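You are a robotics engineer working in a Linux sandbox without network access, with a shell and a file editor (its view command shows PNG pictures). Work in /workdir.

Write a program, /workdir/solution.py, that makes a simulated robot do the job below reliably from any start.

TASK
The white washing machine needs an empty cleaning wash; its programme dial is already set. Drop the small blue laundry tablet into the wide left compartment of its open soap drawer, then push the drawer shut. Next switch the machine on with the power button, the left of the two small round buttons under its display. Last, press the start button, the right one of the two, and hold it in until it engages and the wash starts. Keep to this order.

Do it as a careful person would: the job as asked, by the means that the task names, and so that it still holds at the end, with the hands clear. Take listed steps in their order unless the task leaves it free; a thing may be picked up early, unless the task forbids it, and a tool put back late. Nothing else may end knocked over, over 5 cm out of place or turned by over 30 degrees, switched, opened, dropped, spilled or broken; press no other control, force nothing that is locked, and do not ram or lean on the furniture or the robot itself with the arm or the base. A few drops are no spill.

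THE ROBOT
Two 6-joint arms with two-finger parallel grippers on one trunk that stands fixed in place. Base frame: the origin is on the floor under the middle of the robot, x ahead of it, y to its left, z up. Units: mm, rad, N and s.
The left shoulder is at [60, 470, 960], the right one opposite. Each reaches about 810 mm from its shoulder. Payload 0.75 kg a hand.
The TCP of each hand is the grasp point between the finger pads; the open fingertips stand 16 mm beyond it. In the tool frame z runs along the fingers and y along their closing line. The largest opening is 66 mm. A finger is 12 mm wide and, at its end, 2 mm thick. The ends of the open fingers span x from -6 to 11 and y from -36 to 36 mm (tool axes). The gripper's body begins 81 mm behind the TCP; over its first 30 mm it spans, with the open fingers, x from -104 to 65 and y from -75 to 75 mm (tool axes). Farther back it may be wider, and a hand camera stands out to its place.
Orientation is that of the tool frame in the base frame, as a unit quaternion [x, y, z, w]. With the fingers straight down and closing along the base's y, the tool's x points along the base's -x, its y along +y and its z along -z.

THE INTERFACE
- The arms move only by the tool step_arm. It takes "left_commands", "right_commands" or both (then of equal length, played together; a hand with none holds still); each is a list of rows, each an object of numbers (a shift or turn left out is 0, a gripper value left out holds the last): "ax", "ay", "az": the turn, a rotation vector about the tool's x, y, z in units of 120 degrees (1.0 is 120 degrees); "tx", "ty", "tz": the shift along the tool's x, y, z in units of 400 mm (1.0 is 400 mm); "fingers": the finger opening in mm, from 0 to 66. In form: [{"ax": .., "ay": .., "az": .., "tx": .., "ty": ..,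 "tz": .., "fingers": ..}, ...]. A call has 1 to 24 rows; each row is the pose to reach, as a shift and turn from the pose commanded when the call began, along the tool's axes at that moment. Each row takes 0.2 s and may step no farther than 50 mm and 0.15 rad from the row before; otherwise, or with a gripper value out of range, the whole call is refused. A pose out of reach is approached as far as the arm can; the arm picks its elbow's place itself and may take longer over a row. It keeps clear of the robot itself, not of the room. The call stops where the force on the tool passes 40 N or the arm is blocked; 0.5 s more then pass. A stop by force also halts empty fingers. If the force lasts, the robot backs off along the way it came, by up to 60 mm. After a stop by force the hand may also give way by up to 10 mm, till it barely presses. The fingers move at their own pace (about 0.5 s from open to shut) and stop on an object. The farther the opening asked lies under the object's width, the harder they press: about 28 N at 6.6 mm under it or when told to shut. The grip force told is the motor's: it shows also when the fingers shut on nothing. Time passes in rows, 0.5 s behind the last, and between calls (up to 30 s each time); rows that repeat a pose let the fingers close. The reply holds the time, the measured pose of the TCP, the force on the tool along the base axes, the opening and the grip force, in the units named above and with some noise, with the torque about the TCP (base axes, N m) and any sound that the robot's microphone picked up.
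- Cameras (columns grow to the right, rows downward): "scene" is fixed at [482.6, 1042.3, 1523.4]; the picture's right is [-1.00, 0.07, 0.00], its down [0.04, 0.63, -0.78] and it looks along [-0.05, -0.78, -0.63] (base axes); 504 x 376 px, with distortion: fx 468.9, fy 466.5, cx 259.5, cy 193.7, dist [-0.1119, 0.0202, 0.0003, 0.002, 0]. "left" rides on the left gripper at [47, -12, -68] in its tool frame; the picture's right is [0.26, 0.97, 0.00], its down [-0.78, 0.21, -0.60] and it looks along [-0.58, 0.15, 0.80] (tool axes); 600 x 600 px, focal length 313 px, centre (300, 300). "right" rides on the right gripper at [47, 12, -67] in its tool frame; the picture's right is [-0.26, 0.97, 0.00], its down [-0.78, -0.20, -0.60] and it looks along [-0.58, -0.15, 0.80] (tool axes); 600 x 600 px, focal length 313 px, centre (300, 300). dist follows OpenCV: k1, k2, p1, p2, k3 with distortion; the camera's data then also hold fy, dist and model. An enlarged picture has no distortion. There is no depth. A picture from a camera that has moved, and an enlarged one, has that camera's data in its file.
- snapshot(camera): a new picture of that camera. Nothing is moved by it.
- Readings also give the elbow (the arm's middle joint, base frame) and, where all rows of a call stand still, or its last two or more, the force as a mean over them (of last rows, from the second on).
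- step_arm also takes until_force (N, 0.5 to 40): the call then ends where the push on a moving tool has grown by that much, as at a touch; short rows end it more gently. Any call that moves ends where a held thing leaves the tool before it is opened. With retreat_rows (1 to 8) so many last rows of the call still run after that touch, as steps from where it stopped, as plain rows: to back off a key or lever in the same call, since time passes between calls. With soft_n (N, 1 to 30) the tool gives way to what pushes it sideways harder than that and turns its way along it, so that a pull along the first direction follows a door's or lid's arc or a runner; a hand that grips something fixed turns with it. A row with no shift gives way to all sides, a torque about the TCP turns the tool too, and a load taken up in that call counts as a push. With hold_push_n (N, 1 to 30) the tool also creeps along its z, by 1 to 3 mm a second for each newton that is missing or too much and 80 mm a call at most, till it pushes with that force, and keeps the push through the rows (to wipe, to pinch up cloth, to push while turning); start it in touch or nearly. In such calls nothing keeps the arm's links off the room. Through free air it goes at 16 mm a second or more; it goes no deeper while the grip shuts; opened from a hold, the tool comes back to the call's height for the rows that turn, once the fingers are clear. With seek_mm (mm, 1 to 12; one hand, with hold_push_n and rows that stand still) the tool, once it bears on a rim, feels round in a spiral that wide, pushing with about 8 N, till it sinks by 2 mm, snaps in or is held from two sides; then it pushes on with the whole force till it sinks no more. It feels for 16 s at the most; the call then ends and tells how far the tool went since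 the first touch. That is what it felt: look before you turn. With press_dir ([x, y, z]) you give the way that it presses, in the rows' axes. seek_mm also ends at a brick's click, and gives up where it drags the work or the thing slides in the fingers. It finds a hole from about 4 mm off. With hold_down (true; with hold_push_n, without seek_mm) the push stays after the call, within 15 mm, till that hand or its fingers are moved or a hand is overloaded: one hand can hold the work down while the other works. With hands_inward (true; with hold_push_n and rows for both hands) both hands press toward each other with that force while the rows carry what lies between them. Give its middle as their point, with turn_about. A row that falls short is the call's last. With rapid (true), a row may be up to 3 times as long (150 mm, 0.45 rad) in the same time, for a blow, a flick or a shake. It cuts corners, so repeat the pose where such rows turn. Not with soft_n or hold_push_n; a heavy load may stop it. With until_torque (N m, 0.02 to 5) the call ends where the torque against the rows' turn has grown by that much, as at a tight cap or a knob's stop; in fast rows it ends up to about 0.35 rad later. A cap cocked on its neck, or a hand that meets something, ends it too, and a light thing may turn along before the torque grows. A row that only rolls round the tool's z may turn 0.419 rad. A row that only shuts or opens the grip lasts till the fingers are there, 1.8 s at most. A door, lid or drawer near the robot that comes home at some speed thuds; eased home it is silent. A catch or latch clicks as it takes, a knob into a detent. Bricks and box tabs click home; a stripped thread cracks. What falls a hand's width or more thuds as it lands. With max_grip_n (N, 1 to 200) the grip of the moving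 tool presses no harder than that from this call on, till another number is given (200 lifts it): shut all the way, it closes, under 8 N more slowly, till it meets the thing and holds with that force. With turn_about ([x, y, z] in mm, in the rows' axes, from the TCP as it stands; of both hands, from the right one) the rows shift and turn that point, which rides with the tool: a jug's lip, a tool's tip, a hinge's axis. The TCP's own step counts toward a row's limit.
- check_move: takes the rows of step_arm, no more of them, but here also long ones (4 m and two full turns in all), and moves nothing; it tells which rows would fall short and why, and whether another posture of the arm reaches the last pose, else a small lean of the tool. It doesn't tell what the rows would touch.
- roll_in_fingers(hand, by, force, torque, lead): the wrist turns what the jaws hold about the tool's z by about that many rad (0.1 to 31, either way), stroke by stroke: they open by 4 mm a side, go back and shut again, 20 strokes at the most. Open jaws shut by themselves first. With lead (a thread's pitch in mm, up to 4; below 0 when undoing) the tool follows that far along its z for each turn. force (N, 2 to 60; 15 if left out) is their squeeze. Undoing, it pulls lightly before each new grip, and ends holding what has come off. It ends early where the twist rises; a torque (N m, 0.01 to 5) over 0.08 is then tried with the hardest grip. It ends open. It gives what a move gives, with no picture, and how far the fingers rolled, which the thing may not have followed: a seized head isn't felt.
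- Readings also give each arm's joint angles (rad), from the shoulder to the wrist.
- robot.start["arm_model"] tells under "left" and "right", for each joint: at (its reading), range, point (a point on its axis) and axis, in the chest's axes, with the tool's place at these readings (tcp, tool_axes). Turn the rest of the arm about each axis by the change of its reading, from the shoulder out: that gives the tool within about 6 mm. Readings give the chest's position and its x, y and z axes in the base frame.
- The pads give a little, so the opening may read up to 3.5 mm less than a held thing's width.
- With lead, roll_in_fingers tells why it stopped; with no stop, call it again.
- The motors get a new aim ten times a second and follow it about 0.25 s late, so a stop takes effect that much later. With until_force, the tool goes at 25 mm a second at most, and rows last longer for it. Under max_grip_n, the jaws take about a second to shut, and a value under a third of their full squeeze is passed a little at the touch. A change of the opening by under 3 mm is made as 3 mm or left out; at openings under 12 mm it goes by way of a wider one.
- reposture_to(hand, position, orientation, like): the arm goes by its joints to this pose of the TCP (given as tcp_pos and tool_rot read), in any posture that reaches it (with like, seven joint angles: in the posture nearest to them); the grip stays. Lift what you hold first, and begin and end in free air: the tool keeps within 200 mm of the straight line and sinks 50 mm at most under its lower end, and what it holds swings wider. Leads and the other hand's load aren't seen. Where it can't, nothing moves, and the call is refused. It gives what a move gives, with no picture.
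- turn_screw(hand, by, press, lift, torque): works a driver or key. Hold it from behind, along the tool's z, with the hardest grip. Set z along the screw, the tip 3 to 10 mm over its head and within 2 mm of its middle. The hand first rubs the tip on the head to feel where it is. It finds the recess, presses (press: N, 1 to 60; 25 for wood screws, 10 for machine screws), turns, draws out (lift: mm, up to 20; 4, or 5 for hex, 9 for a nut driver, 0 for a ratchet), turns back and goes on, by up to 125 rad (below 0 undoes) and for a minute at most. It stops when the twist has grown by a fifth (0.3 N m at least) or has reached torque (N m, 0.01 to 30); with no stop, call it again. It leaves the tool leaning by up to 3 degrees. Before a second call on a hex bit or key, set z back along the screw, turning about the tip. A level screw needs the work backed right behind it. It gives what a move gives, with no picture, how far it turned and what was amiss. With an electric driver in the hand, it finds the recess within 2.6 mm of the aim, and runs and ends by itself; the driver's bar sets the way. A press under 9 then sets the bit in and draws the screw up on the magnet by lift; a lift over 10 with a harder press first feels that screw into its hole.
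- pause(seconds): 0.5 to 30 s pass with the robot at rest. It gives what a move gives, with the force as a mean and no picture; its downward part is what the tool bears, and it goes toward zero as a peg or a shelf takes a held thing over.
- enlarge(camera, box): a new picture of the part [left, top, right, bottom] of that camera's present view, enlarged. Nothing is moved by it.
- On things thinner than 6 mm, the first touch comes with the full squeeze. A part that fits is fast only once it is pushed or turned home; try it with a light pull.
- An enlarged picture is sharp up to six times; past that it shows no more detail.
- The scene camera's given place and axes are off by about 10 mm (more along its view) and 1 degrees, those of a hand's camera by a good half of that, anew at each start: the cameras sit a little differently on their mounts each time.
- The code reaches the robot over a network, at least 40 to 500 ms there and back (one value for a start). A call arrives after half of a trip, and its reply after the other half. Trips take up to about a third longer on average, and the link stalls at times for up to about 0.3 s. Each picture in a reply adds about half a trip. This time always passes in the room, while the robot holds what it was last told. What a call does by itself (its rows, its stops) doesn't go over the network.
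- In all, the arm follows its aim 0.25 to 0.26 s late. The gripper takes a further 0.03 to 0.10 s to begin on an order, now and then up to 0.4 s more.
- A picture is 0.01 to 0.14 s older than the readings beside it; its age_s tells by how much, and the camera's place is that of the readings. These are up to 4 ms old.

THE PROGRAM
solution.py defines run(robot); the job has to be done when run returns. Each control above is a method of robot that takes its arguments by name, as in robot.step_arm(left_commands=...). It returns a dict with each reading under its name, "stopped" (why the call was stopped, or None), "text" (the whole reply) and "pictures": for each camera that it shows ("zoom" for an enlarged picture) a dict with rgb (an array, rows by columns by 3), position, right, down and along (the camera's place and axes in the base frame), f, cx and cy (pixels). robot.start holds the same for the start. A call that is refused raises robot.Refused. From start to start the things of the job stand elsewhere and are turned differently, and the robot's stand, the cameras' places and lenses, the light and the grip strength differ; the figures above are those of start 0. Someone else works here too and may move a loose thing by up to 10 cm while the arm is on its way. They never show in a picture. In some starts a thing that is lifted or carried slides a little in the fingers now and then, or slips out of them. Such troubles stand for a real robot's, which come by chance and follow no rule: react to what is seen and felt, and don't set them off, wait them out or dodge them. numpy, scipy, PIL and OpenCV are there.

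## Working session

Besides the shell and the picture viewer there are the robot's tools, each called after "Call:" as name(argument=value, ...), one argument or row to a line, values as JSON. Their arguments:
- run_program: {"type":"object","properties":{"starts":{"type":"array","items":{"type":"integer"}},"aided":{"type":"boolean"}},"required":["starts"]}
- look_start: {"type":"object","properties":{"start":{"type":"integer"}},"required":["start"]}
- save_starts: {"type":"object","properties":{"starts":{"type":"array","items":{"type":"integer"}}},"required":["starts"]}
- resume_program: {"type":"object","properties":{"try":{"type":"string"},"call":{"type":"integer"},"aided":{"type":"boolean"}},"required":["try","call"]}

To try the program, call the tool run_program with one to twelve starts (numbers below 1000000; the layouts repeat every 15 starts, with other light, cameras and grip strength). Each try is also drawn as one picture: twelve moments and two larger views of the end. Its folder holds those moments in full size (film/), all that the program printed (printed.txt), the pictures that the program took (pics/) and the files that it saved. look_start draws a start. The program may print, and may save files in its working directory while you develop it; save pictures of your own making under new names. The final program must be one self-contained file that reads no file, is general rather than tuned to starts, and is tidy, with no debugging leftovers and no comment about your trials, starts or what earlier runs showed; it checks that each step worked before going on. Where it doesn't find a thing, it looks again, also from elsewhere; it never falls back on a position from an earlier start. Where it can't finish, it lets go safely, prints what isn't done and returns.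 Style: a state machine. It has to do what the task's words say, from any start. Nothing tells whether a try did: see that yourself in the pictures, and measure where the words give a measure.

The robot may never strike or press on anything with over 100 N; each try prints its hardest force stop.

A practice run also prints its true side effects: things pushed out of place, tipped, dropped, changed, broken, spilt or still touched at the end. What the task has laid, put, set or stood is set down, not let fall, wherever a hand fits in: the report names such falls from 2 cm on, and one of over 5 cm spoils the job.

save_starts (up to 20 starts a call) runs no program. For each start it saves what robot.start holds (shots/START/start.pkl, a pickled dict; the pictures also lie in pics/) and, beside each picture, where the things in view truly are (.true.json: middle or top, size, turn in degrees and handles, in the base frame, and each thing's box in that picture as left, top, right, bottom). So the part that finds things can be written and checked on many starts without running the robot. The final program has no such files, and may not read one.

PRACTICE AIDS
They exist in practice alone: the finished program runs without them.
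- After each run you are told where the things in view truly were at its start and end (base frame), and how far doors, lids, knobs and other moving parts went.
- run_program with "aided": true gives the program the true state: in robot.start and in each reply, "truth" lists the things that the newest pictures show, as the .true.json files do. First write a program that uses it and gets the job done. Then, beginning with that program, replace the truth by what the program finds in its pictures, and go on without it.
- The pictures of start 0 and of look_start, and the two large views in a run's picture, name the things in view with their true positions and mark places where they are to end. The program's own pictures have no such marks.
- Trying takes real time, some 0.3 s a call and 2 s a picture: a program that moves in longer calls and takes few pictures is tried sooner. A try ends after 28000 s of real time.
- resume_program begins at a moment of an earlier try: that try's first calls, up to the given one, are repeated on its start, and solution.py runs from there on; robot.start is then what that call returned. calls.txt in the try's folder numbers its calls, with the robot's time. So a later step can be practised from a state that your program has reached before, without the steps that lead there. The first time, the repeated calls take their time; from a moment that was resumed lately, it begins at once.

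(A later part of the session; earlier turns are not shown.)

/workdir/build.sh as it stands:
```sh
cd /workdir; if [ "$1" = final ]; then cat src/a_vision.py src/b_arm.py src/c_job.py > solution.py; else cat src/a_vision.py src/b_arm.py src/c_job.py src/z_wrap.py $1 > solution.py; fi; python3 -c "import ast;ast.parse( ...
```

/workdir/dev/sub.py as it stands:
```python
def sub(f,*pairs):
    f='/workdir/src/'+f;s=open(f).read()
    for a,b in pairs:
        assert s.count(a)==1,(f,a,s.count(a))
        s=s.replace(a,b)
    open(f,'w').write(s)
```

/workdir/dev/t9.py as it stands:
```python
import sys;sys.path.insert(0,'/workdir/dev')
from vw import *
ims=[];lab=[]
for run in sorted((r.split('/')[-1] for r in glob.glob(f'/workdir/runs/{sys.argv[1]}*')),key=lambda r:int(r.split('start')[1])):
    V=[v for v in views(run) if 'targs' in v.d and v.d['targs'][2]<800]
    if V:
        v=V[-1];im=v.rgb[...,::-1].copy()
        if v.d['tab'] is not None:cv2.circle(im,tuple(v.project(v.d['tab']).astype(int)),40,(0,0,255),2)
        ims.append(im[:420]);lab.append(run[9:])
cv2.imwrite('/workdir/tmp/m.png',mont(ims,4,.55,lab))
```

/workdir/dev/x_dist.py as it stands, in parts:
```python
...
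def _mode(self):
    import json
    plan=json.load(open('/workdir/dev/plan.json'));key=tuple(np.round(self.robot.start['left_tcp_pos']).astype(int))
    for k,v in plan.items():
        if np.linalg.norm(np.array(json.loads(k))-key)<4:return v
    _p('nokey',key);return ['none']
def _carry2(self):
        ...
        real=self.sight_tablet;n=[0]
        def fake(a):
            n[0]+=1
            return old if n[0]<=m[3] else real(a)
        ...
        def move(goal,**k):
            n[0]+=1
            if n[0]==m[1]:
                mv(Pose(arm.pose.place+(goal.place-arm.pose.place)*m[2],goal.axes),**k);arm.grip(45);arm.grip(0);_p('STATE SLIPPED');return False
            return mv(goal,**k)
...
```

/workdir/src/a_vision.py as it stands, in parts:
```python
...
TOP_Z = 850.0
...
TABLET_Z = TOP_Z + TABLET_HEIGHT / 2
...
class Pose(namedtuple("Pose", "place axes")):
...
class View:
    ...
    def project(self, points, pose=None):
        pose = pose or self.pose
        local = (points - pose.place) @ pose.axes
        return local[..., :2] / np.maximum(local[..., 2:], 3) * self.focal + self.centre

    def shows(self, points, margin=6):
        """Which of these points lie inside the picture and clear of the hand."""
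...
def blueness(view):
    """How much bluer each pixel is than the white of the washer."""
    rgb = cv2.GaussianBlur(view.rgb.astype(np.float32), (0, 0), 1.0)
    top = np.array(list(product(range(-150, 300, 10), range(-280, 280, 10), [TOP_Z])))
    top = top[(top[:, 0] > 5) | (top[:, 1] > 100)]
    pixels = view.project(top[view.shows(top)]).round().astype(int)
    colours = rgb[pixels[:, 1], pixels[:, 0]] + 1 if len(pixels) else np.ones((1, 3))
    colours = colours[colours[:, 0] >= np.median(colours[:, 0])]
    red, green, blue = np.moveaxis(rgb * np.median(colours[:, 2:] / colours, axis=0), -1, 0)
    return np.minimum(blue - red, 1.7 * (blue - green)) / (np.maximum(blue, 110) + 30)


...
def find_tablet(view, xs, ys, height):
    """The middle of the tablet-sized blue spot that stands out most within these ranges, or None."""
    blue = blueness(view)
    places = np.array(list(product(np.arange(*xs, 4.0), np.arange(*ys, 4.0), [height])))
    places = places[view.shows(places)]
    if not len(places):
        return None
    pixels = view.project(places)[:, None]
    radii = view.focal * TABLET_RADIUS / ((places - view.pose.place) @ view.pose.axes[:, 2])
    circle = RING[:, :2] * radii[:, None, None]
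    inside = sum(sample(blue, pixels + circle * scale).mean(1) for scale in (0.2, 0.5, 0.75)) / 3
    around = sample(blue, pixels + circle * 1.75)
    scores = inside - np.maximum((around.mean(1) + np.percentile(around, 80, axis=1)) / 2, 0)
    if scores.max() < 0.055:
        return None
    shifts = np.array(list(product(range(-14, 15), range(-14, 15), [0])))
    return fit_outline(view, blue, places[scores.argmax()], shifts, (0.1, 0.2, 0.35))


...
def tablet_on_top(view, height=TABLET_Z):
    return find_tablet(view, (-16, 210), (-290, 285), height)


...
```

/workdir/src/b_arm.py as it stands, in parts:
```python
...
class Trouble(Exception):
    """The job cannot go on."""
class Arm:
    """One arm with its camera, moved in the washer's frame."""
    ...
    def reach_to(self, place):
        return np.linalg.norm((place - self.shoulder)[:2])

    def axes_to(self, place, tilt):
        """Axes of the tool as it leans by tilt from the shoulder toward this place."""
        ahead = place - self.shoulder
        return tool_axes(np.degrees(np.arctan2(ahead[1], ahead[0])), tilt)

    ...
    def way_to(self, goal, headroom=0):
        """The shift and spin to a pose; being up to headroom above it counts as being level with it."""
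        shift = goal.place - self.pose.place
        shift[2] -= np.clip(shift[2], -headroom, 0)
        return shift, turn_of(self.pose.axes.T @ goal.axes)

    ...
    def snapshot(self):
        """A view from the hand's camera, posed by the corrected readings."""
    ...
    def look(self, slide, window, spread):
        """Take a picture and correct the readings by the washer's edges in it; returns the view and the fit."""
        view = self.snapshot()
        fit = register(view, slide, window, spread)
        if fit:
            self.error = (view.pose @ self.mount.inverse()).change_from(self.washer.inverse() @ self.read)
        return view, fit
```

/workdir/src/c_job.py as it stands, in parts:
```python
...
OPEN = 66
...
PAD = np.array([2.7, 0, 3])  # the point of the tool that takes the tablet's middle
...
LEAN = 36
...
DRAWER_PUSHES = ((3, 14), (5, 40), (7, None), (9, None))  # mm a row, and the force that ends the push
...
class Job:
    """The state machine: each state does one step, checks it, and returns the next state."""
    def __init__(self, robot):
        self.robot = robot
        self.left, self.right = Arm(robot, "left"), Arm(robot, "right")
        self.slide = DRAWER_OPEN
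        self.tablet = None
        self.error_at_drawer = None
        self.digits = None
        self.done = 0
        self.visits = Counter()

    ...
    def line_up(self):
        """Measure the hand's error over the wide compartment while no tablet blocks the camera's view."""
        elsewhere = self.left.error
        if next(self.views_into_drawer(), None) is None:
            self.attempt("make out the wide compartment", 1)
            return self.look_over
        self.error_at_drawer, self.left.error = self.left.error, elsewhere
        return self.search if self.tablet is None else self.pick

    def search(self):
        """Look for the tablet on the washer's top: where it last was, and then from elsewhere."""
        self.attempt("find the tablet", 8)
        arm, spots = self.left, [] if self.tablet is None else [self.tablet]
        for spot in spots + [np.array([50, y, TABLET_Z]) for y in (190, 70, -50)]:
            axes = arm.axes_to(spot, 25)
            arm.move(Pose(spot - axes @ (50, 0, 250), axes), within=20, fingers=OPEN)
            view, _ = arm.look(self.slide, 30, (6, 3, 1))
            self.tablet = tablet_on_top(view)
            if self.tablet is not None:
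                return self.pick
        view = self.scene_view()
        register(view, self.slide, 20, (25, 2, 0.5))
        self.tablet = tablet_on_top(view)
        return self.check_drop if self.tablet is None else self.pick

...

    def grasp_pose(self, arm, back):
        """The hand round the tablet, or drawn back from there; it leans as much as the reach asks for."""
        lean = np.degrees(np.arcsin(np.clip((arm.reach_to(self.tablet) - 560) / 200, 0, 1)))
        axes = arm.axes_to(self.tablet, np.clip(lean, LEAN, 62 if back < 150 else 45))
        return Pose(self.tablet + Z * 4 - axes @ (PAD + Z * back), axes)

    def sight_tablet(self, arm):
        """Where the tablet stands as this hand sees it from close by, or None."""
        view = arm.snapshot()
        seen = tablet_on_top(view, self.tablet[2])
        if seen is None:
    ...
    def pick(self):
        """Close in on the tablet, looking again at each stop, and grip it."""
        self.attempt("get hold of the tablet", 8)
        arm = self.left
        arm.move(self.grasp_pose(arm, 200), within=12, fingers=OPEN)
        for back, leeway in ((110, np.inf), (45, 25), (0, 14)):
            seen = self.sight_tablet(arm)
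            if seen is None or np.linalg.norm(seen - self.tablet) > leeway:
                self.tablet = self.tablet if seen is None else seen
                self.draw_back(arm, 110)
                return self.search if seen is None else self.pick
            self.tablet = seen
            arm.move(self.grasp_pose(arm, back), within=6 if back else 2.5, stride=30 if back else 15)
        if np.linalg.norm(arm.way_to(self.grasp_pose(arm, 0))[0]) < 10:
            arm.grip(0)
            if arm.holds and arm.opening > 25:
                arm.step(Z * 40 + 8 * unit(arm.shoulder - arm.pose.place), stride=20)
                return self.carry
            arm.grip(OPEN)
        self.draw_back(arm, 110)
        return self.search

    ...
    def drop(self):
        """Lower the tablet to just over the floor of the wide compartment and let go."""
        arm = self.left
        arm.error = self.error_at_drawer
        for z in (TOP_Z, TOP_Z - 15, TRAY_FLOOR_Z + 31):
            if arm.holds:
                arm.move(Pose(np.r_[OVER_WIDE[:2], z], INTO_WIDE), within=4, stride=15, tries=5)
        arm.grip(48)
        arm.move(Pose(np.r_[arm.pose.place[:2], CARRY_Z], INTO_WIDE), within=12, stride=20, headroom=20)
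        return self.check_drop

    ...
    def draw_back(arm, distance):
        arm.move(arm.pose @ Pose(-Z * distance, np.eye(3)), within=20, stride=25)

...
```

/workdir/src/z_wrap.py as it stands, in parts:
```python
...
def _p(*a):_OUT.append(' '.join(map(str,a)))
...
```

```bash
cd /workdir; cat dev/sub.py; cat > tmp/e.py <<'E'
import sys;sys.path.insert(0,'/workdir/dev')
from sub import sub
sub('a_vision.py',('''    """How much bluer each pixel is than the white of the washer."""
    rgb = cv2.GaussianBlur(view.rgb.astype(np.float32), (0, 0), 1.0)
    top = np.array(list(product(range(-150, 300, 10), range(-280, 280, 10), [TOP_Z])))
    top = top[(top[:, 0] > 5) | (top[:, 1] > 100)]
    pixels = view.project(top[view.shows(top)]).round().astype(int)
    colours = rgb[pixels[:, 1], pixels[:, 0]] + 1 if len(pixels) else np.ones((1, 3))
    colours = colours[colours[:, 0] >= np.median(colours[:, 0])]
''','''    """How much bluer each pixel is than the white of the washer, where that is not overexposed."""
    rgb = cv2.GaussianBlur(view.rgb.astype(np.float32), (0, 0), 1.0)
    top = product(range(10, 300, 10), range(-280, 280, 10), [TOP_Z])
    front = product([0], range(-280, 280, 10), range(700, 850, 10))
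    drawer = product(range(-150, 10, 10), range(110, 280, 10), [TOP_Z])
    white = np.array([*top, *front, *drawer])
    pixels = view.project(white[view.shows(white)]).round().astype(int)
    colours = np.vstack([rgb[pixels[:, 1], pixels[:, 0]], (200, 200, 200)])
    colours = colours[colours.max(1) < 248] + 1
    colours = colours[colours[:, 0] >= np.median(colours[:, 0])]
'''),('scores.max() < 0.055','scores.max() < 0.062'))
sub('c_job.py',('''        self.error_at_drawer = None
''',''),
('''        elsewhere = self.left.error
        if next(''','''        if next('''),
('''        self.error_at_drawer, self.left.error = self.left.error, elsewhere
''',''),
('''        arm.error = self.error_at_drawer
''',''),
('''        arm, spots = self.left, [] if self.tablet is None else [self.tablet]
        for spot in spots + [np.array([50, y, TABLET_Z]) for y in (190, 70, -50)]:
            axes = arm.axes_to(spot, 25)
            arm.move(Pose(spot - axes @ (50, 0, 250), axes), within=20, fingers=OPEN)
            view, _ = arm.look(self.slide, 30, (6, 3, 1))
            self.tablet = tablet_on_top(view)
            if self.tablet is not None:
''','''        spots = [] if self.tablet is None else [self.tablet]
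        for spot in spots + [np.array([10, y, TABLET_Z]) for y in (200, 80, -40)]:
            self.left.move(self.grasp_pose(spot, 220), within=20, fingers=OPEN)
            self.tablet = tablet_on_top(self.left.snapshot())
            if self.tablet is not None:
'''),
('''    def grasp_pose(self, arm, back):
        """The hand round the tablet, or drawn back from there; it leans as much as the reach asks for."""
        lean = np.degrees(np.arcsin(np.clip((arm.reach_to(self.tablet) - 560) / 200, 0, 1)))
        axes = arm.axes_to(self.tablet, np.clip(lean, LEAN, 62 if back < 150 else 45))
        return Pose(self.tablet + Z * 4 - axes @ (PAD + Z * back), axes)

    def sight_tablet(self, arm):
        """Where the tablet stands as this hand sees it from close by, or None."""
        view = arm.snapshot()
''','''    def grasp_pose(self, tablet, back):
        """The left hand round the tablet, or drawn back from there; it leans as much as the reach asks for."""
        lean = np.degrees(np.arcsin(np.clip((self.left.reach_to(tablet) - 560) / 200, 0, 1)))
        axes = self.left.axes_to(tablet, np.clip(lean, LEAN, 62 if back < 150 else 45))
        return Pose(tablet + Z * 4 - axes @ (PAD + Z * back), axes)

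    def sight_tablet(self):
        """Where the tablet stands as the left hand sees it from close by, or None."""
        view = self.left.snapshot()
'''),
('''        arm.move(self.grasp_pose(arm, 200), within=12, fingers=OPEN)
        for back, leeway in ((110, np.inf), (45, 25), (0, 14)):
            seen = self.sight_tablet(arm)
            if seen is None or np.linalg.norm(seen - self.tablet) > leeway:
                self.tablet = self.tablet if seen is None else seen
                self.draw_back(arm, 110)
                return self.search if seen is None else self.pick
            self.tablet = seen
            arm.move(self.grasp_pose(arm, back), within=6 if back else 2.5, stride=30 if back else 15)
        if np.linalg.norm(arm.way_to(self.grasp_pose(arm, 0))[0]) < 10:
''','''        arm.move(self.grasp_pose(self.tablet, 200), within=12, fingers=OPEN)
        for back, leeway in ((110, 45), (45, 25), (0, 14)):
            seen = self.sight_tablet()
            if seen is None or np.linalg.norm(seen - self.tablet) > leeway:
                self.draw_back(arm, 110 - back)
                self.tablet = self.tablet if seen is None else seen
                return self.search if seen is None else self.pick
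            self.tablet = seen
            arm.move(self.grasp_pose(seen, back), within=6 if back else 2.5, stride=30 if back else 15)
        if np.linalg.norm(arm.way_to(self.grasp_pose(self.tablet, 0))[0]) < 10:
'''))
E
python3 tmp/e.py
python3 - <<'E'
s=open('/workdir/dev/x_dist.py').read()
s=s.replace('self.grasp_pose(arm,','self.grasp_pose(self.tablet,').replace('def fake(a):','def fake():').replace('real(a)','real()')
open('/workdir/dev/x_dist.py','w').write(s)
E
grep -n "error_at_drawer\|elsewhere" src/c_job.py
```

```text
def sub(f,*pairs):
    f='/workdir/src/'+f;s=open(f).read()
    for a,b in pairs:
        assert s.count(a)==1,(f,a,s.count(a))
        s=s.replace(a,b)
    open(f,'w').write(s)
100:        """Look for the tablet on the washer's top: where it last was, and then from elsewhere."""
```

```bash
cd /workdir; bash build.sh dev/x_dist.py; cat dev/sm.py
```

```text
991 solution.py
import sys,glob,re
for d in sorted(glob.glob(f'/workdir/runs/{sys.argv[1]}*'),key=lambda p:int(p.split('start')[1])):
    T=open(d+'/trace.txt').read().split('\n');out=[];pos=''
    for l in T:
        if l.startswith('STATE'):
            n=l.split()[1]
            if n not in('find_washer','face_drawer','face_buttons','switch_on','start_wash','finish'):out.append(n.upper()[:5])
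        elif l.startswith(('  tablet','  ranged')):
            v=re.findall(r'-?[\d.]+',l)
            if l.startswith('  ranged'):out.pop()
            out.append(','.join(str(round(float(x))) for x in v[:3 if 'ranged' in l else 2]) or 'None')
        elif l.startswith('  fit'):
            m=re.match(r'  fit \((\d+), ([\d.]+), ([-\d.]+)\)',l)
            if len(out)>1:
                if not m:out.append('NOFIT')
                elif float(m[2])<.72:out.append('f'+m[2])
                if m and out and 'SHUT_' in out and 'PRESS' not in out and 0<abs(float(m[3]))<50 and abs(float(m[3]))>.15:out.append('s'+m[3])
        elif l.startswith('  differ'):out.append('d'+l.split()[1])
        elif 'out of reach' in l:out.append('OOR')
        elif 'stopped' in l and 'as much as was asked' not in l:out.append('STOP('+l.split('):',1)[1][:40]+')')
        if 'heard' in l:out.append('<'+l.split('heard:')[1].strip()[:20]+'>')
    print(d.split('/')[-1],' '.join(out))
```

Call:
run_program(
  starts=[0,1,2,5,6,8,10,13,90001],
)

```text
start 0: the program ran to its end; ended at 180 s after 122 calls; force stops 0; side effects: none; picture: runs/014_start0/film.png
truly, at the start (base frame, mm): laundry tablet middle [679.0, 210.0, 865.0], turned -157.0 degrees; washer soap drawer middle [537.0, 255.0, 770.0], slid to 180.0 (shut 0.0, open 200.0); washer power button middle [634.0, -80.0, 760.0], slid to -0.0 (shut 0.0, open 2.0); washer start button middle [634.0, -185.0, 760.0], slid to -0.0 (shut 0.0, open 2.0); washer program dial middle [626.0, 75.0, 776.0], turned to 45.0 degrees (shut 0.0, open 315.0); dryer program dial middle [606.0, 695.0, 776.0], turned to 0.0 degrees (shut 0.0, open 315.0); utility room door lever middle [545.0, -485.0, 950.0], turned to -0.0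 degrees (shut 0.0, open 40.0)
truly, at the end (base frame, mm): washer soap drawer middle [717.0, 255.0, 770.0], slid to 0.0 (shut 0.0, open 200.0); washer power button middle [634.0, -80.0, 760.0], slid to -0.0 (shut 0.0, open 2.0); washer start button middle [634.0, -185.0, 760.0], slid to -0.0 (shut 0.0, open 2.0); utility room door lever middle [545.0, -485.0, 950.0], turned to -0.0 degrees (shut 0.0, open 40.0); washer program dial middle [626.0, 75.0, 776.0], turned to 45.0 degrees (shut 0.0, open 315.0); painter rag middle [857.0, -31.0, 851.0], its own corners [[698.0, 74.0, 851.0], [748.0, -181.0, 852.0], [1007.0, -133.0, 851.0], [956.0, 122.0, 852.0]], 100% lying open
truly, parts that move: washer soap drawer slides from 0 (shut) to 200 (open) mm: 180 at the start, 0 to 180 on the way, 0 at the end; washer power button slides from 0 (shut) to 2 (open) mm: -0 at the start, -0 to 2 on the way, -0 at the end; washer start button slides from 0 (shut) to 2 (open) mm: -0 at the start, -0 to 2 on the way, -0 at the end; washer program dial turns from 0 (shut) to 315 (open) degrees: 45 at the start, 45 to 45 on the way, 45 at the end; dryer program dial turns from 0 (shut) to 315 (open) degrees: 0 at the start, 0 to 0 on the way, 0 at the end; utility room door lever turns from 0 (shut) to 40 (open) degrees: -0 at the start, -0 to -0 on the way, -0 at the end; dryer power button slides from 0 (shut) to 2 (open) mm: -0 at the start, -0 to -0 on the way, -0 at the end; dryer start button slides from 0 (shut) to 2 (open) mm: -0 at the start, -0 to -0 on the way, -0 at the end
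The tablet is in the drawer, the drawer is shut and the wash is running.

start 1: the program ran to its end; ended at 206 s after 110 calls; force stops 0; side effects: none; picture: runs/014_start1/film.png
truly, at the start (base frame, mm): laundry tablet middle [671.0, 189.0, 865.0], turned 102.0 degrees; washer soap drawer inside top [560.0, 249.0, 741.0], turned -90.0 degrees; washer soap drawer middle [537.0, 206.0, 770.0], slid to 180.0 (shut 0.0, open 200.0); washer power button middle [634.0, -130.0, 760.0], slid to -0.0 (shut 0.0, open 2.0); washer start button middle [634.0, -235.0, 760.0], slid to -0.0 (shut 0.0, open 2.0); washer program dial middle [626.0, 25.0, 776.0], turned to 45.0 degrees (shut 0.0, open 315.0); dryer start button middle [614.0, 385.0, 760.0], slid to -0.0 (shut 0.0, open 2.0)
truly, at the end (base frame, mm): washer soap drawer middle [717.0, 206.0, 770.0], slid to 0.0 (shut 0.0, open 200.0); washer start button middle [634.0, -235.0, 760.0], slid to -0.0 (shut 0.0, open 2.0); utility room door lever middle [545.0, -535.0, 950.0], turned to -0.0 degrees (shut 0.0, open 40.0); washer program dial middle [626.0, 25.0, 776.0], turned to 45.0 degrees (shut 0.0, open 315.0); painter rag middle [857.0, -81.0, 851.0], its own corners [[697.0, 24.0, 851.0], [748.0, -231.0, 852.0], [1007.0, -183.0, 851.0], [956.0, 72.0, 852.0]], 100% lying open
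truly, parts that move: washer soap drawer slides from 0 (shut) to 200 (open) mm: 180 at the start, 0 to 180 on the way, 0 at the end; washer power button slides from 0 (shut) to 2 (open) mm: -0 at the start, -0 to 2 on the way, -0 at the end; washer start button slides from 0 (shut) to 2 (open) mm: -0 at the start, -0 to 2 on the way, -0 at the end; washer program dial turns from 0 (shut) to 315 (open) degrees: 45 at the start, 45 to 45 on the way, 45 at the end; dryer start button slides from 0 (shut) to 2 (open) mm: -0 at the start, -0 to -0 on the way, -0 at the end; utility room door lever turns from 0 (shut) to 40 (open) degrees: -0 at the start, -0 to -0 on the way, -0 at the end; dryer program dial turns from 0 (shut) to 315 (open) degrees: 0 at the start, 0 to 0 on the way, 0 at the end; washer door turns from 0 (shut) to 130 (open) degrees: 0 at the start, 0 to 0 on the way, 0 at the end
The tablet is in the drawer, the drawer is shut and the wash is running.

start 2: the program ran to its end; ended at 198 s after 124 calls; force stops 1, the hardest at 40 N; side effects: none; picture: runs/014_start2/film.png
truly, at the start (base frame, mm): laundry tablet middle [623.0, 62.0, 865.0], turned -109.0 degrees; washer soap drawer inside top [510.0, 249.0, 741.0], turned -90.0 degrees; washer soap drawer middle [487.0, 206.0, 770.0], slid to 180.0 (shut 0.0, open 200.0); washer power button middle [584.0, -130.0, 760.0], slid to -0.0 (shut 0.0, open 2.0); washer start button middle [584.0, -235.0, 760.0], slid to -0.0 (shut 0.0, open 2.0); washer program dial middle [576.0, 25.0, 776.0], turned to 45.0 degrees (shut 0.0, open 315.0); utility room door lever middle [495.0, -535.0, 950.0], turned to -0.0 degrees (shut 0.0, open 40.0)
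truly, at the end (base frame, mm): washer soap drawer middle [667.0, 206.0, 770.0], slid to 0.0 (shut 0.0, open 200.0); utility room door lever middle [495.0, -535.0, 950.0], turned to -0.0 degrees (shut 0.0, open 40.0); washer program dial middle [576.0, 25.0, 776.0], turned to 45.0 degrees (shut 0.0, open 315.0); painter rag middle [807.0, -81.0, 851.0], its own corners [[647.0, 24.0, 851.0], [698.0, -231.0, 852.0], [957.0, -183.0, 851.0], [906.0, 72.0, 852.0]], 100% lying open; dryer start button middle [564.0, 385.0, 760.0], slid to -0.0 (shut 0.0, open 2.0)
truly, parts that move: washer soap drawer slides from 0 (shut) to 200 (open) mm: 180 at the start, -0 to 180 on the way, 0 at the end; washer power button slides from 0 (shut) to 2 (open) mm: -0 at the start, -0 to 2 on the way, -0 at the end; washer start button slides from 0 (shut) to 2 (open) mm: -0 at the start, -0 to 2 on the way, -0 at the end; washer program dial turns from 0 (shut) to 315 (open) degrees: 45 at the start, 45 to 45 on the way, 45 at the end; utility room door lever turns from 0 (shut) to 40 (open) degrees: -0 at the start, -0 to -0 on the way, -0 at the end; dryer start button slides from 0 (shut) to 2 (open) mm: -0 at the start, -0 to -0 on the way, -0 at the end; washer door turns from 0 (shut) to 130 (open) degrees: 0 at the start, 0 to 0 on the way, 0 at the end; dryer power button slides from 0 (shut) to 2 (open) mm: -0 at the start, -0 to -0 on the way, -0 at the end
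The tablet is in the drawer, the drawer is shut and the wash is running.

start 5: the program ran to its end; ended at 180 s after 111 calls; force stops 0; side effects: none; picture: runs/014_start5/film.png
truly, at the start (base frame, mm): laundry tablet middle [662.0, 123.0, 865.0], turned 143.0 degrees; washer soap drawer inside top [510.0, 249.0, 741.0], turned -90.0 degrees; washer soap drawer middle [487.0, 205.0, 770.0], slid to 180.0 (shut 0.0, open 200.0); washer power button middle [584.0, -130.0, 760.0], slid to -0.0 (shut 0.0, open 2.0); washer start button middle [584.0, -235.0, 760.0], slid to -0.0 (shut 0.0, open 2.0); washer program dial middle [576.0, 25.0, 776.0], turned to 45.0 degrees (shut 0.0, open 315.0)
truly, at the end (base frame, mm): washer soap drawer middle [667.0, 205.0, 770.0], slid to 0.0 (shut 0.0, open 200.0); washer power button middle [584.0, -130.0, 760.0], slid to -0.0 (shut 0.0, open 2.0); washer start button middle [584.0, -235.0, 760.0], slid to -0.0 (shut 0.0, open 2.0); utility room door lever middle [495.0, -535.0, 950.0], turned to -0.0 degrees (shut 0.0, open 40.0); washer program dial middle [576.0, 25.0, 776.0], turned to 45.0 degrees (shut 0.0, open 315.0); painter rag middle [807.0, -81.0, 851.0], its own corners [[647.0, 24.0, 851.0], [698.0, -231.0, 852.0], [957.0, -183.0, 851.0], [906.0, 72.0, 852.0]], 100% lying open
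truly, parts that move: washer soap drawer slides from 0 (shut) to 200 (open) mm: 180 at the start, 0 to 180 on the way, 0 at the end; washer power button slides from 0 (shut) to 2 (open) mm: -0 at the start, -0 to 2 on the way, -0 at the end; washer start button slides from 0 (shut) to 2 (open) mm: -0 at the start, -0 to 2 on the way, -0 at the end; washer program dial turns from 0 (shut) to 315 (open) degrees: 45 at the start, 45 to 45 on the way, 45 at the end; utility room door lever turns from 0 (shut) to 40 (open) degrees: -0 at the start, -0 to -0 on the way, -0 at the end; dryer start button slides from 0 (shut) to 2 (open) mm: -0 at the start, -0 to -0 on the way, -0 at the end; dryer program dial turns from 0 (shut) to 315 (open) degrees: 0 at the start, 0 to 0 on the way, 0 at the end; washer door turns from 0 (shut) to 130 (open) degrees: 0 at the start, 0 to 0 on the way, 0 at the end
The tablet is in the drawer, the drawer is shut and the wash is running.

start 6: the program ran to its end; ended at 191 s after 111 calls; force stops 0; side effects: none; picture: runs/014_start6/film.png
truly, at the start (base frame, mm): laundry tablet middle [633.0, 131.0, 865.0], turned -38.0 degrees; washer soap drawer inside top [510.0, 199.0, 741.0], turned -90.0 degrees; washer soap drawer middle [487.0, 156.0, 770.0], slid to 180.0 (shut 0.0, open 200.0); washer power button middle [584.0, -180.0, 760.0], slid to -0.0 (shut 0.0, open 2.0); washer start button middle [584.0, -285.0, 760.0], slid to -0.0 (shut 0.0, open 2.0); washer program dial middle [576.0, -25.0, 776.0], turned to 45.0 degrees (shut 0.0, open 315.0)
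truly, at the end (base frame, mm): washer soap drawer middle [667.0, 156.0, 770.0], slid to 0.0 (shut 0.0, open 200.0); utility room door lever middle [495.0, -585.0, 950.0], turned to -0.0 degrees (shut 0.0, open 40.0); washer program dial middle [576.0, -25.0, 776.0], turned to 45.0 degrees (shut 0.0, open 315.0); painter rag middle [807.0, -131.0, 851.0], its own corners [[647.0, -26.0, 851.0], [698.0, -281.0, 852.0], [957.0, -233.0, 851.0], [906.0, 22.0, 852.0]], 100% lying open
truly, parts that move: washer soap drawer slides from 0 (shut) to 200 (open) mm: 180 at the start, -0 to 180 on the way, 0 at the end; washer power button slides from 0 (shut) to 2 (open) mm: -0 at the start, -0 to 2 on the way, -0 at the end; washer start button slides from 0 (shut) to 2 (open) mm: -0 at the start, -0 to 2 on the way, -0 at the end; washer program dial turns from 0 (shut) to 315 (open) degrees: 45 at the start, 45 to 45 on the way, 45 at the end; utility room door lever turns from 0 (shut) to 40 (open) degrees: -0 at the start, -0 to -0 on the way, -0 at the end; dryer start button slides from 0 (shut) to 2 (open) mm: -0 at the start, -0 to -0 on the way, -0 at the end; dryer program dial turns from 0 (shut) to 315 (open) degrees: 0 at the start, 0 to 0 on the way, 0 at the end; washer door turns from 0 (shut) to 130 (open) degrees: 0 at the start, 0 to 0 on the way, 0 at the end
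The tablet is in the drawer, the drawer is shut and the wash is running.

start 8: the program ran to its end; ended at 169 s after 114 calls; force stops 0; side effects: none; picture: runs/014_start8/film.png
truly, at the start (base frame, mm): laundry tablet middle [614.0, 60.0, 865.0], turned 167.0 degrees; washer soap drawer inside top [510.0, 199.0, 741.0], turned -90.0 degrees; washer soap drawer middle [487.0, 155.0, 770.0], slid to 180.0 (shut 0.0, open 200.0); washer power button middle [584.0, -180.0, 760.0], slid to -0.0 (shut 0.0, open 2.0); washer start button middle [584.0, -285.0, 760.0], slid to -0.0 (shut 0.0, open 2.0); washer program dial middle [576.0, -25.0, 776.0], turned to 45.0 degrees (shut 0.0, open 315.0); dryer start button middle [564.0, 335.0, 760.0], slid to -0.0 (shut 0.0, open 2.0); rubber mixing bowl middle [729.0, 150.0, 893.0], turned -90.0 degrees
truly, at the end (base frame, mm): washer soap drawer middle [667.0, 155.0, 770.0], slid to 0.0 (shut 0.0, open 200.0); utility room door lever middle [495.0, -585.0, 950.0], turned to -0.0 degrees (shut 0.0, open 40.0); washer program dial middle [576.0, -25.0, 776.0], turned to 45.0 degrees (shut 0.0, open 315.0); painter rag middle [807.0, -131.0, 851.0], its own corners [[647.0, -26.0, 851.0], [698.0, -281.0, 852.0], [957.0, -233.0, 851.0], [906.0, 22.0, 852.0]], 100% lying open
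truly, parts that move: washer soap drawer slides from 0 (shut) to 200 (open) mm: 180 at the start, 0 to 180 on the way, 0 at the end; washer power button slides from 0 (shut) to 2 (open) mm: -0 at the start, -0 to 2 on the way, -0 at the end; washer start button slides from 0 (shut) to 2 (open) mm: -0 at the start, -0 to 2 on the way, -0 at the end; washer program dial turns from 0 (shut) to 315 (open) degrees: 45 at the start, 45 to 45 on the way, 45 at the end; dryer start button slides from 0 (shut) to 2 (open) mm: -0 at the start, -0 to -0 on the way, -0 at the end; utility room door lever turns from 0 (shut) to 40 (open) degrees: -0 at the start, -0 to -0 on the way, -0 at the end; washer door turns from 0 (shut) to 130 (open) degrees: 0 at the start, 0 to 0 on the way, 0 at the end; dryer power button slides from 0 (shut) to 2 (open) mm: -0 at the start, -0 to -0 on the way, -0 at the end
The tablet is in the drawer, the drawer is shut and the wash is running.

start 10: the program ran to its end; ended at 135 s after 94 calls; force stops 0; side effects: none; picture: runs/014_start10/film.png
truly, at the start (base frame, mm): laundry tablet middle [609.0, 83.0, 865.0], turned -148.0 degrees; washer soap drawer middle [487.0, 156.0, 770.0], slid to 180.0 (shut 0.0, open 200.0); washer power button middle [584.0, -180.0, 760.0], slid to -0.0 (shut 0.0, open 2.0); washer start button middle [584.0, -285.0, 760.0], slid to -0.0 (shut 0.0, open 2.0); dryer program dial middle [556.0, 595.0, 776.0], turned to 0.0 degrees (shut 0.0, open 315.0); dryer water tank middle [638.0, 778.0, 768.0], slid to 0.0 (shut 0.0, open 200.0); shop towel middle [737.0, 728.0, 853.0], its own corners [[614.0, 854.0, 853.0], [610.0, 615.0, 854.0], [851.0, 608.0, 853.0], [856.0, 847.0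, 853.0]], 100% lying open; dryer power button middle [564.0, 440.0, 760.0], slid to -0.0 (shut 0.0, open 2.0)
truly, at the end (base frame, mm): washer soap drawer middle [667.0, 156.0, 770.0], slid to 0.0 (shut 0.0, open 200.0); washer program dial middle [576.0, -25.0, 776.0], turned to 45.0 degrees (shut 0.0, open 315.0); dryer program dial middle [556.0, 595.0, 776.0], turned to 0.0 degrees (shut 0.0, open 315.0); painter rag middle [807.0, -131.0, 851.0], its own corners [[647.0, -26.0, 851.0], [698.0, -281.0, 852.0], [957.0, -233.0, 851.0], [906.0, 22.0, 852.0]], 100% lying open
truly, parts that move: washer soap drawer slides from 0 (shut) to 200 (open) mm: 180 at the start, 0 to 180 on the way, 0 at the end; washer power button slides from 0 (shut) to 2 (open) mm: -0 at the start, -0 to 2 on the way, -0 at the end; washer start button slides from 0 (shut) to 2 (open) mm: -0 at the start, -0 to 2 on the way, -0 at the end; dryer program dial turns from 0 (shut) to 315 (open) degrees: 0 at the start, 0 to 0 on the way, 0 at the end; dryer water tank slides from 0 (shut) to 200 (open) mm: 0 at the start, 0 to 0 on the way, 0 at the end; dryer power button slides from 0 (shut) to 2 (open) mm: -0 at the start, -0 to -0 on the way, -0 at the end; washer program dial turns from 0 (shut) to 315 (open) degrees: 45 at the start, 45 to 45 on the way, 45 at the end; dryer start button slides from 0 (shut) to 2 (open) mm: -0 at the start, -0 to -0 on the way, -0 at the end
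The tablet is in the drawer, the drawer is shut and the wash is running.

start 13: the program ran to its end; ended at 173 s after 123 calls; force stops 0; side effects: none; picture: runs/014_start13/film.png
truly, at the start (base frame, mm): laundry tablet middle [631.0, 142.0, 865.0], turned 88.0 degrees; washer soap drawer middle [487.0, 205.0, 770.0], slid to 180.0 (shut 0.0, open 200.0); washer power button middle [584.0, -130.0, 760.0], slid to -0.0 (shut 0.0, open 2.0); washer start button middle [584.0, -235.0, 760.0], slid to -0.0 (shut 0.0, open 2.0); dryer program dial middle [556.0, 645.0, 776.0], turned to 0.0 degrees (shut 0.0, open 315.0)
truly, at the end (base frame, mm): washer soap drawer middle [667.0, 205.0, 770.0], slid to -0.0 (shut 0.0, open 200.0); washer start button middle [584.0, -235.0, 760.0], slid to -0.0 (shut 0.0, open 2.0); utility room door lever middle [495.0, -535.0, 950.0], turned to -0.0 degrees (shut 0.0, open 40.0); washer program dial middle [576.0, 25.0, 776.0], turned to 45.0 degrees (shut 0.0, open 315.0); painter rag middle [807.0, -81.0, 851.0], its own corners [[647.0, 24.0, 851.0], [698.0, -231.0, 852.0], [957.0, -183.0, 851.0], [906.0, 72.0, 852.0]], 100% lying open; dryer program dial middle [556.0, 645.0, 776.0], turned to 0.0 degrees (shut 0.0, open 315.0)
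truly, parts that move: washer soap drawer slides from 0 (shut) to 200 (open) mm: 180 at the start, -0 to 180 on the way, -0 at the end; washer power button slides from 0 (shut) to 2 (open) mm: -0 at the start, -0 to 1.7 on the way, -0 at the end; washer start button slides from 0 (shut) to 2 (open) mm: -0 at the start, -0 to 2 on the way, -0 at the end; dryer program dial turns from 0 (shut) to 315 (open) degrees: 0 at the start, 0 to 0 on the way, 0 at the end; utility room door lever turns from 0 (shut) to 40 (open) degrees: -0 at the start, -0 to -0 on the way, -0 at the end; washer program dial turns from 0 (shut) to 315 (open) degrees: 45 at the start, 45 to 45 on the way, 45 at the end; washer door turns from 0 (shut) to 130 (open) degrees: 0 at the start, 0 to 0 on the way, 0 at the end; dryer start button slides from 0 (shut) to 2 (open) mm: -0 at the start, -0 to -0 on the way, -0 at the end
The tablet is in the drawer, the drawer is shut and the wash is running.

start 90001: the program ran to its end; ended at 136 s after 89 calls; force stops 1, the hardest at 40 N; side effects: none; picture: runs/014_start90001/film.png
truly, at the start (base frame, mm): laundry tablet middle [671.0, 189.0, 865.0], turned 102.0 degrees; washer soap drawer middle [537.0, 206.0, 770.0], slid to 180.0 (shut 0.0, open 200.0); washer power button middle [634.0, -130.0, 760.0], slid to -0.0 (shut 0.0, open 2.0); washer start button middle [634.0, -235.0, 760.0], slid to -0.0 (shut 0.0, open 2.0); dryer program dial middle [606.0, 645.0, 776.0], turned to 0.0 degrees (shut 0.0, open 315.0); utility room door lever middle [545.0, -535.0, 950.0], turned to -0.0 degrees (shut 0.0, open 40.0)
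truly, at the end (base frame, mm): washer soap drawer middle [717.0, 206.0, 770.0], slid to 0.0 (shut 0.0, open 200.0); washer power button middle [634.0, -130.0, 760.0], slid to -0.0 (shut 0.0, open 2.0); washer start button middle [634.0, -235.0, 760.0], slid to -0.0 (shut 0.0, open 2.0); utility room door lever middle [545.0, -535.0, 950.0], turned to -0.0 degrees (shut 0.0, open 40.0); washer program dial middle [626.0, 25.0, 776.0], turned to 45.0 degrees (shut 0.0, open 315.0); painter rag middle [857.0, -81.0, 851.0], its own corners [[697.0, 24.0, 851.0], [748.0, -231.0, 852.0], [1007.0, -183.0, 851.0], [956.0, 72.0, 852.0]], 100% lying open; dryer power button middle [614.0, 490.0, 760.0], slid to -0.0 (shut 0.0, open 2.0); dryer start button middle [614.0, 385.0, 760.0], slid to -0.0 (shut 0.0, open 2.0)
truly, parts that move: washer soap drawer slides from 0 (shut) to 200 (open) mm: 180 at the start, 0 to 180 on the way, 0 at the end; washer power button slides from 0 (shut) to 2 (open) mm: -0 at the start, -0 to 2 on the way, -0 at the end; washer start button slides from 0 (shut) to 2 (open) mm: -0 at the start, -0 to 2 on the way, -0 at the end; dryer program dial turns from 0 (shut) to 315 (open) degrees: 0 at the start, 0 to 0 on the way, 0 at the end; utility room door lever turns from 0 (shut) to 40 (open) degrees: -0 at the start, -0 to -0 on the way, -0 at the end; washer program dial turns from 0 (shut) to 315 (open) degrees: 45 at the start, 45 to 45 on the way, 45 at the end; dryer start button slides from 0 (shut) to 2 (open) mm: -0 at the start, -0 to -0 on the way, -0 at the end; dryer power button slides from 0 (shut) to 2 (open) mm: -0 at the start, -0 to -0 on the way, -0 at the end
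The tablet is in the drawer, the drawer is shut and the wash is running.
```

```bash
cd /workdir; python3 dev/sm.py 014; python3 dev/t9.py 014
```

```text
014_start0 39,135 LOOK_ 40,136 LINE_ PICK 42,131,865 40,128,864 40,128,864 EMUL OOR OOR EMULE PICK OOR 101,57,865 PICK 108,64,865 99,54,866 100,52,865 CARRY DROP CHECK -88,225 SHUT_ <click> PRESS <click> PRESS <click> d0.075
014_start1 31,163 LOOK_ 32,165 LINE_ PICK 33,166,865 36,167,863 36,167,864 EMUL EMULE PICK 31,259,864 PICK 34,257,864 35,259,864 34,260,864 CARRY DROP CHECK -83,247 SHUT_ <click> PRESS <click> PRESS <click> d0.179
014_start2 34,36 LOOK_ None LINE_ PICK 33,34,869 32,34,868 32,33,867 EMUL EMULE PICK SEARC 57,126 PICK 55,126,867 53,126,867 53,126,866 CARRY DROP CHECK -80,246 SHUT_ STOP( the force on the tool passed its limit ) <click> s-0.3 PRESS <click> PRESS <click> d0.066
014_start5 73,96 LOOK_ None LINE_ PICK 81,106,865 83,107,865 81,108,866 EMUL EMULE PICK 35,36,865 PICK 33,36,865 36,35,865 35,36,867 CARRY DROP CHECK -82,246 SHUT_ <click> PRESS <click> PRESS <click> d0.076
014_start6 44,155 LOOK_ 44,156 LINE_ PICK 52,159,859 51,155,858 48,153,859 EMUL CARRY SLIPP LOST SEARC 46,198 PICK 51,194,859 50,190,858 48,189,859 CARRY DROP CHECK -88,244 SHUT_ <click> s0.4 PRESS <click> PRESS <click> d0.075
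014_start8 26,83 LOOK_ None LINE_ PICK 25,85,871 26,86,870 26,86,870 EMUL CARRY SLIPP LOST SEARC 21,91 PICK 17,95,871 18,95,870 18,96,869 CARRY DROP CHECK -84,247 SHUT_ <click> PRESS <click> PRESS <click> d0.075
014_start10 21,113 LOOK_ 20,109 LINE_ PICK 26,107,854 25,104,854 24,104,854 EMUL CARRY SLIPP LOST SEARC None None None None None CHECK -100,231 SHUT_ <click> PRESS <click> PRESS <click> d0.071
014_start13 43,116 LOOK_ 43,118 LINE_ PICK 40,114,867 39,110,865 38,109,866 EMUL OOR OOR EMULE PICK 116,54,867 PICK 117,53,866 OOR OOR 113,51,866 112,48,866 CARRY DROP CHECK -83,225 SHUT_ <click> PRESS <click> PRESS <click> d0.081
014_start90001 31,163 LOOK_ 31,165 LINE_ PICK 34,165,864 35,168,865 36,168,865 EMUL CARRY DROP CHECK -84,247 SHUT_ STOP( the force on the tool passed its limit ) <click> s0.2 PRESS <click> PRESS <click> d0.078
```

View /workdir/tmp/m.png

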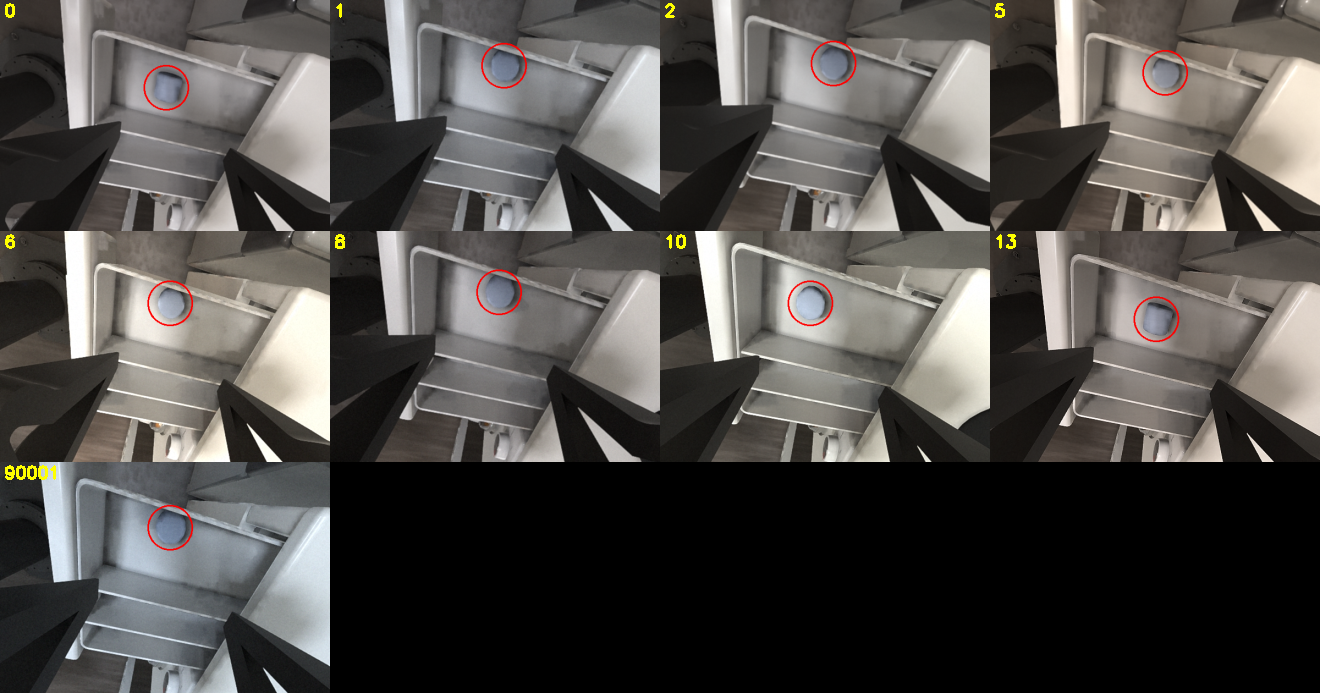

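```bash
cd /workdir; cat > dev/x_fall.py <<'E'

# ---- emulated faults (dev only)
_PLAN={(299,746,1078):'noscene',(365,205,1032):'deaf',(273,100,1066):'short',(312,168,1115):'miss',(265,119,1075):'giveup',(329,132,1030):'noscene'}
_run2=run
def run(robot):
    global locate_washer,DRAWER_PUSHES
    key=np.array(robot.start['left_tcp_pos']);m=[v for k,v in _PLAN.items() if np.linalg.norm(key-k)<5];m=m[0] if m else 'none';_p('STATE MODE'+m)
    if m=='noscene':
        lw=locate_washer;locate_washer=lambda view,w:None if w==10 else lw(view,w)
    if m=='deaf':Arm.clicked=property(lambda s:False)
    if m=='short':DRAWER_PUSHES=((3,0.5),(3,0.5),(3,14),(5,40))
    if m=='miss':
        pr=Job.press;seen=set()
        def press(self,b,sec,f):
            first=b[1] not in seen;seen.add(b[1])
            return pr(self,b+(0,-22,0) if first and not sec else b,0 if first else sec,f)
        Job.press=press
    if m=='giveup':
        def drop(self):raise Trouble('test')
        Job.drop=drop
    _run2(robot)
E
bash build.sh dev/x_fall.py
```

```text
979 solution.py
```

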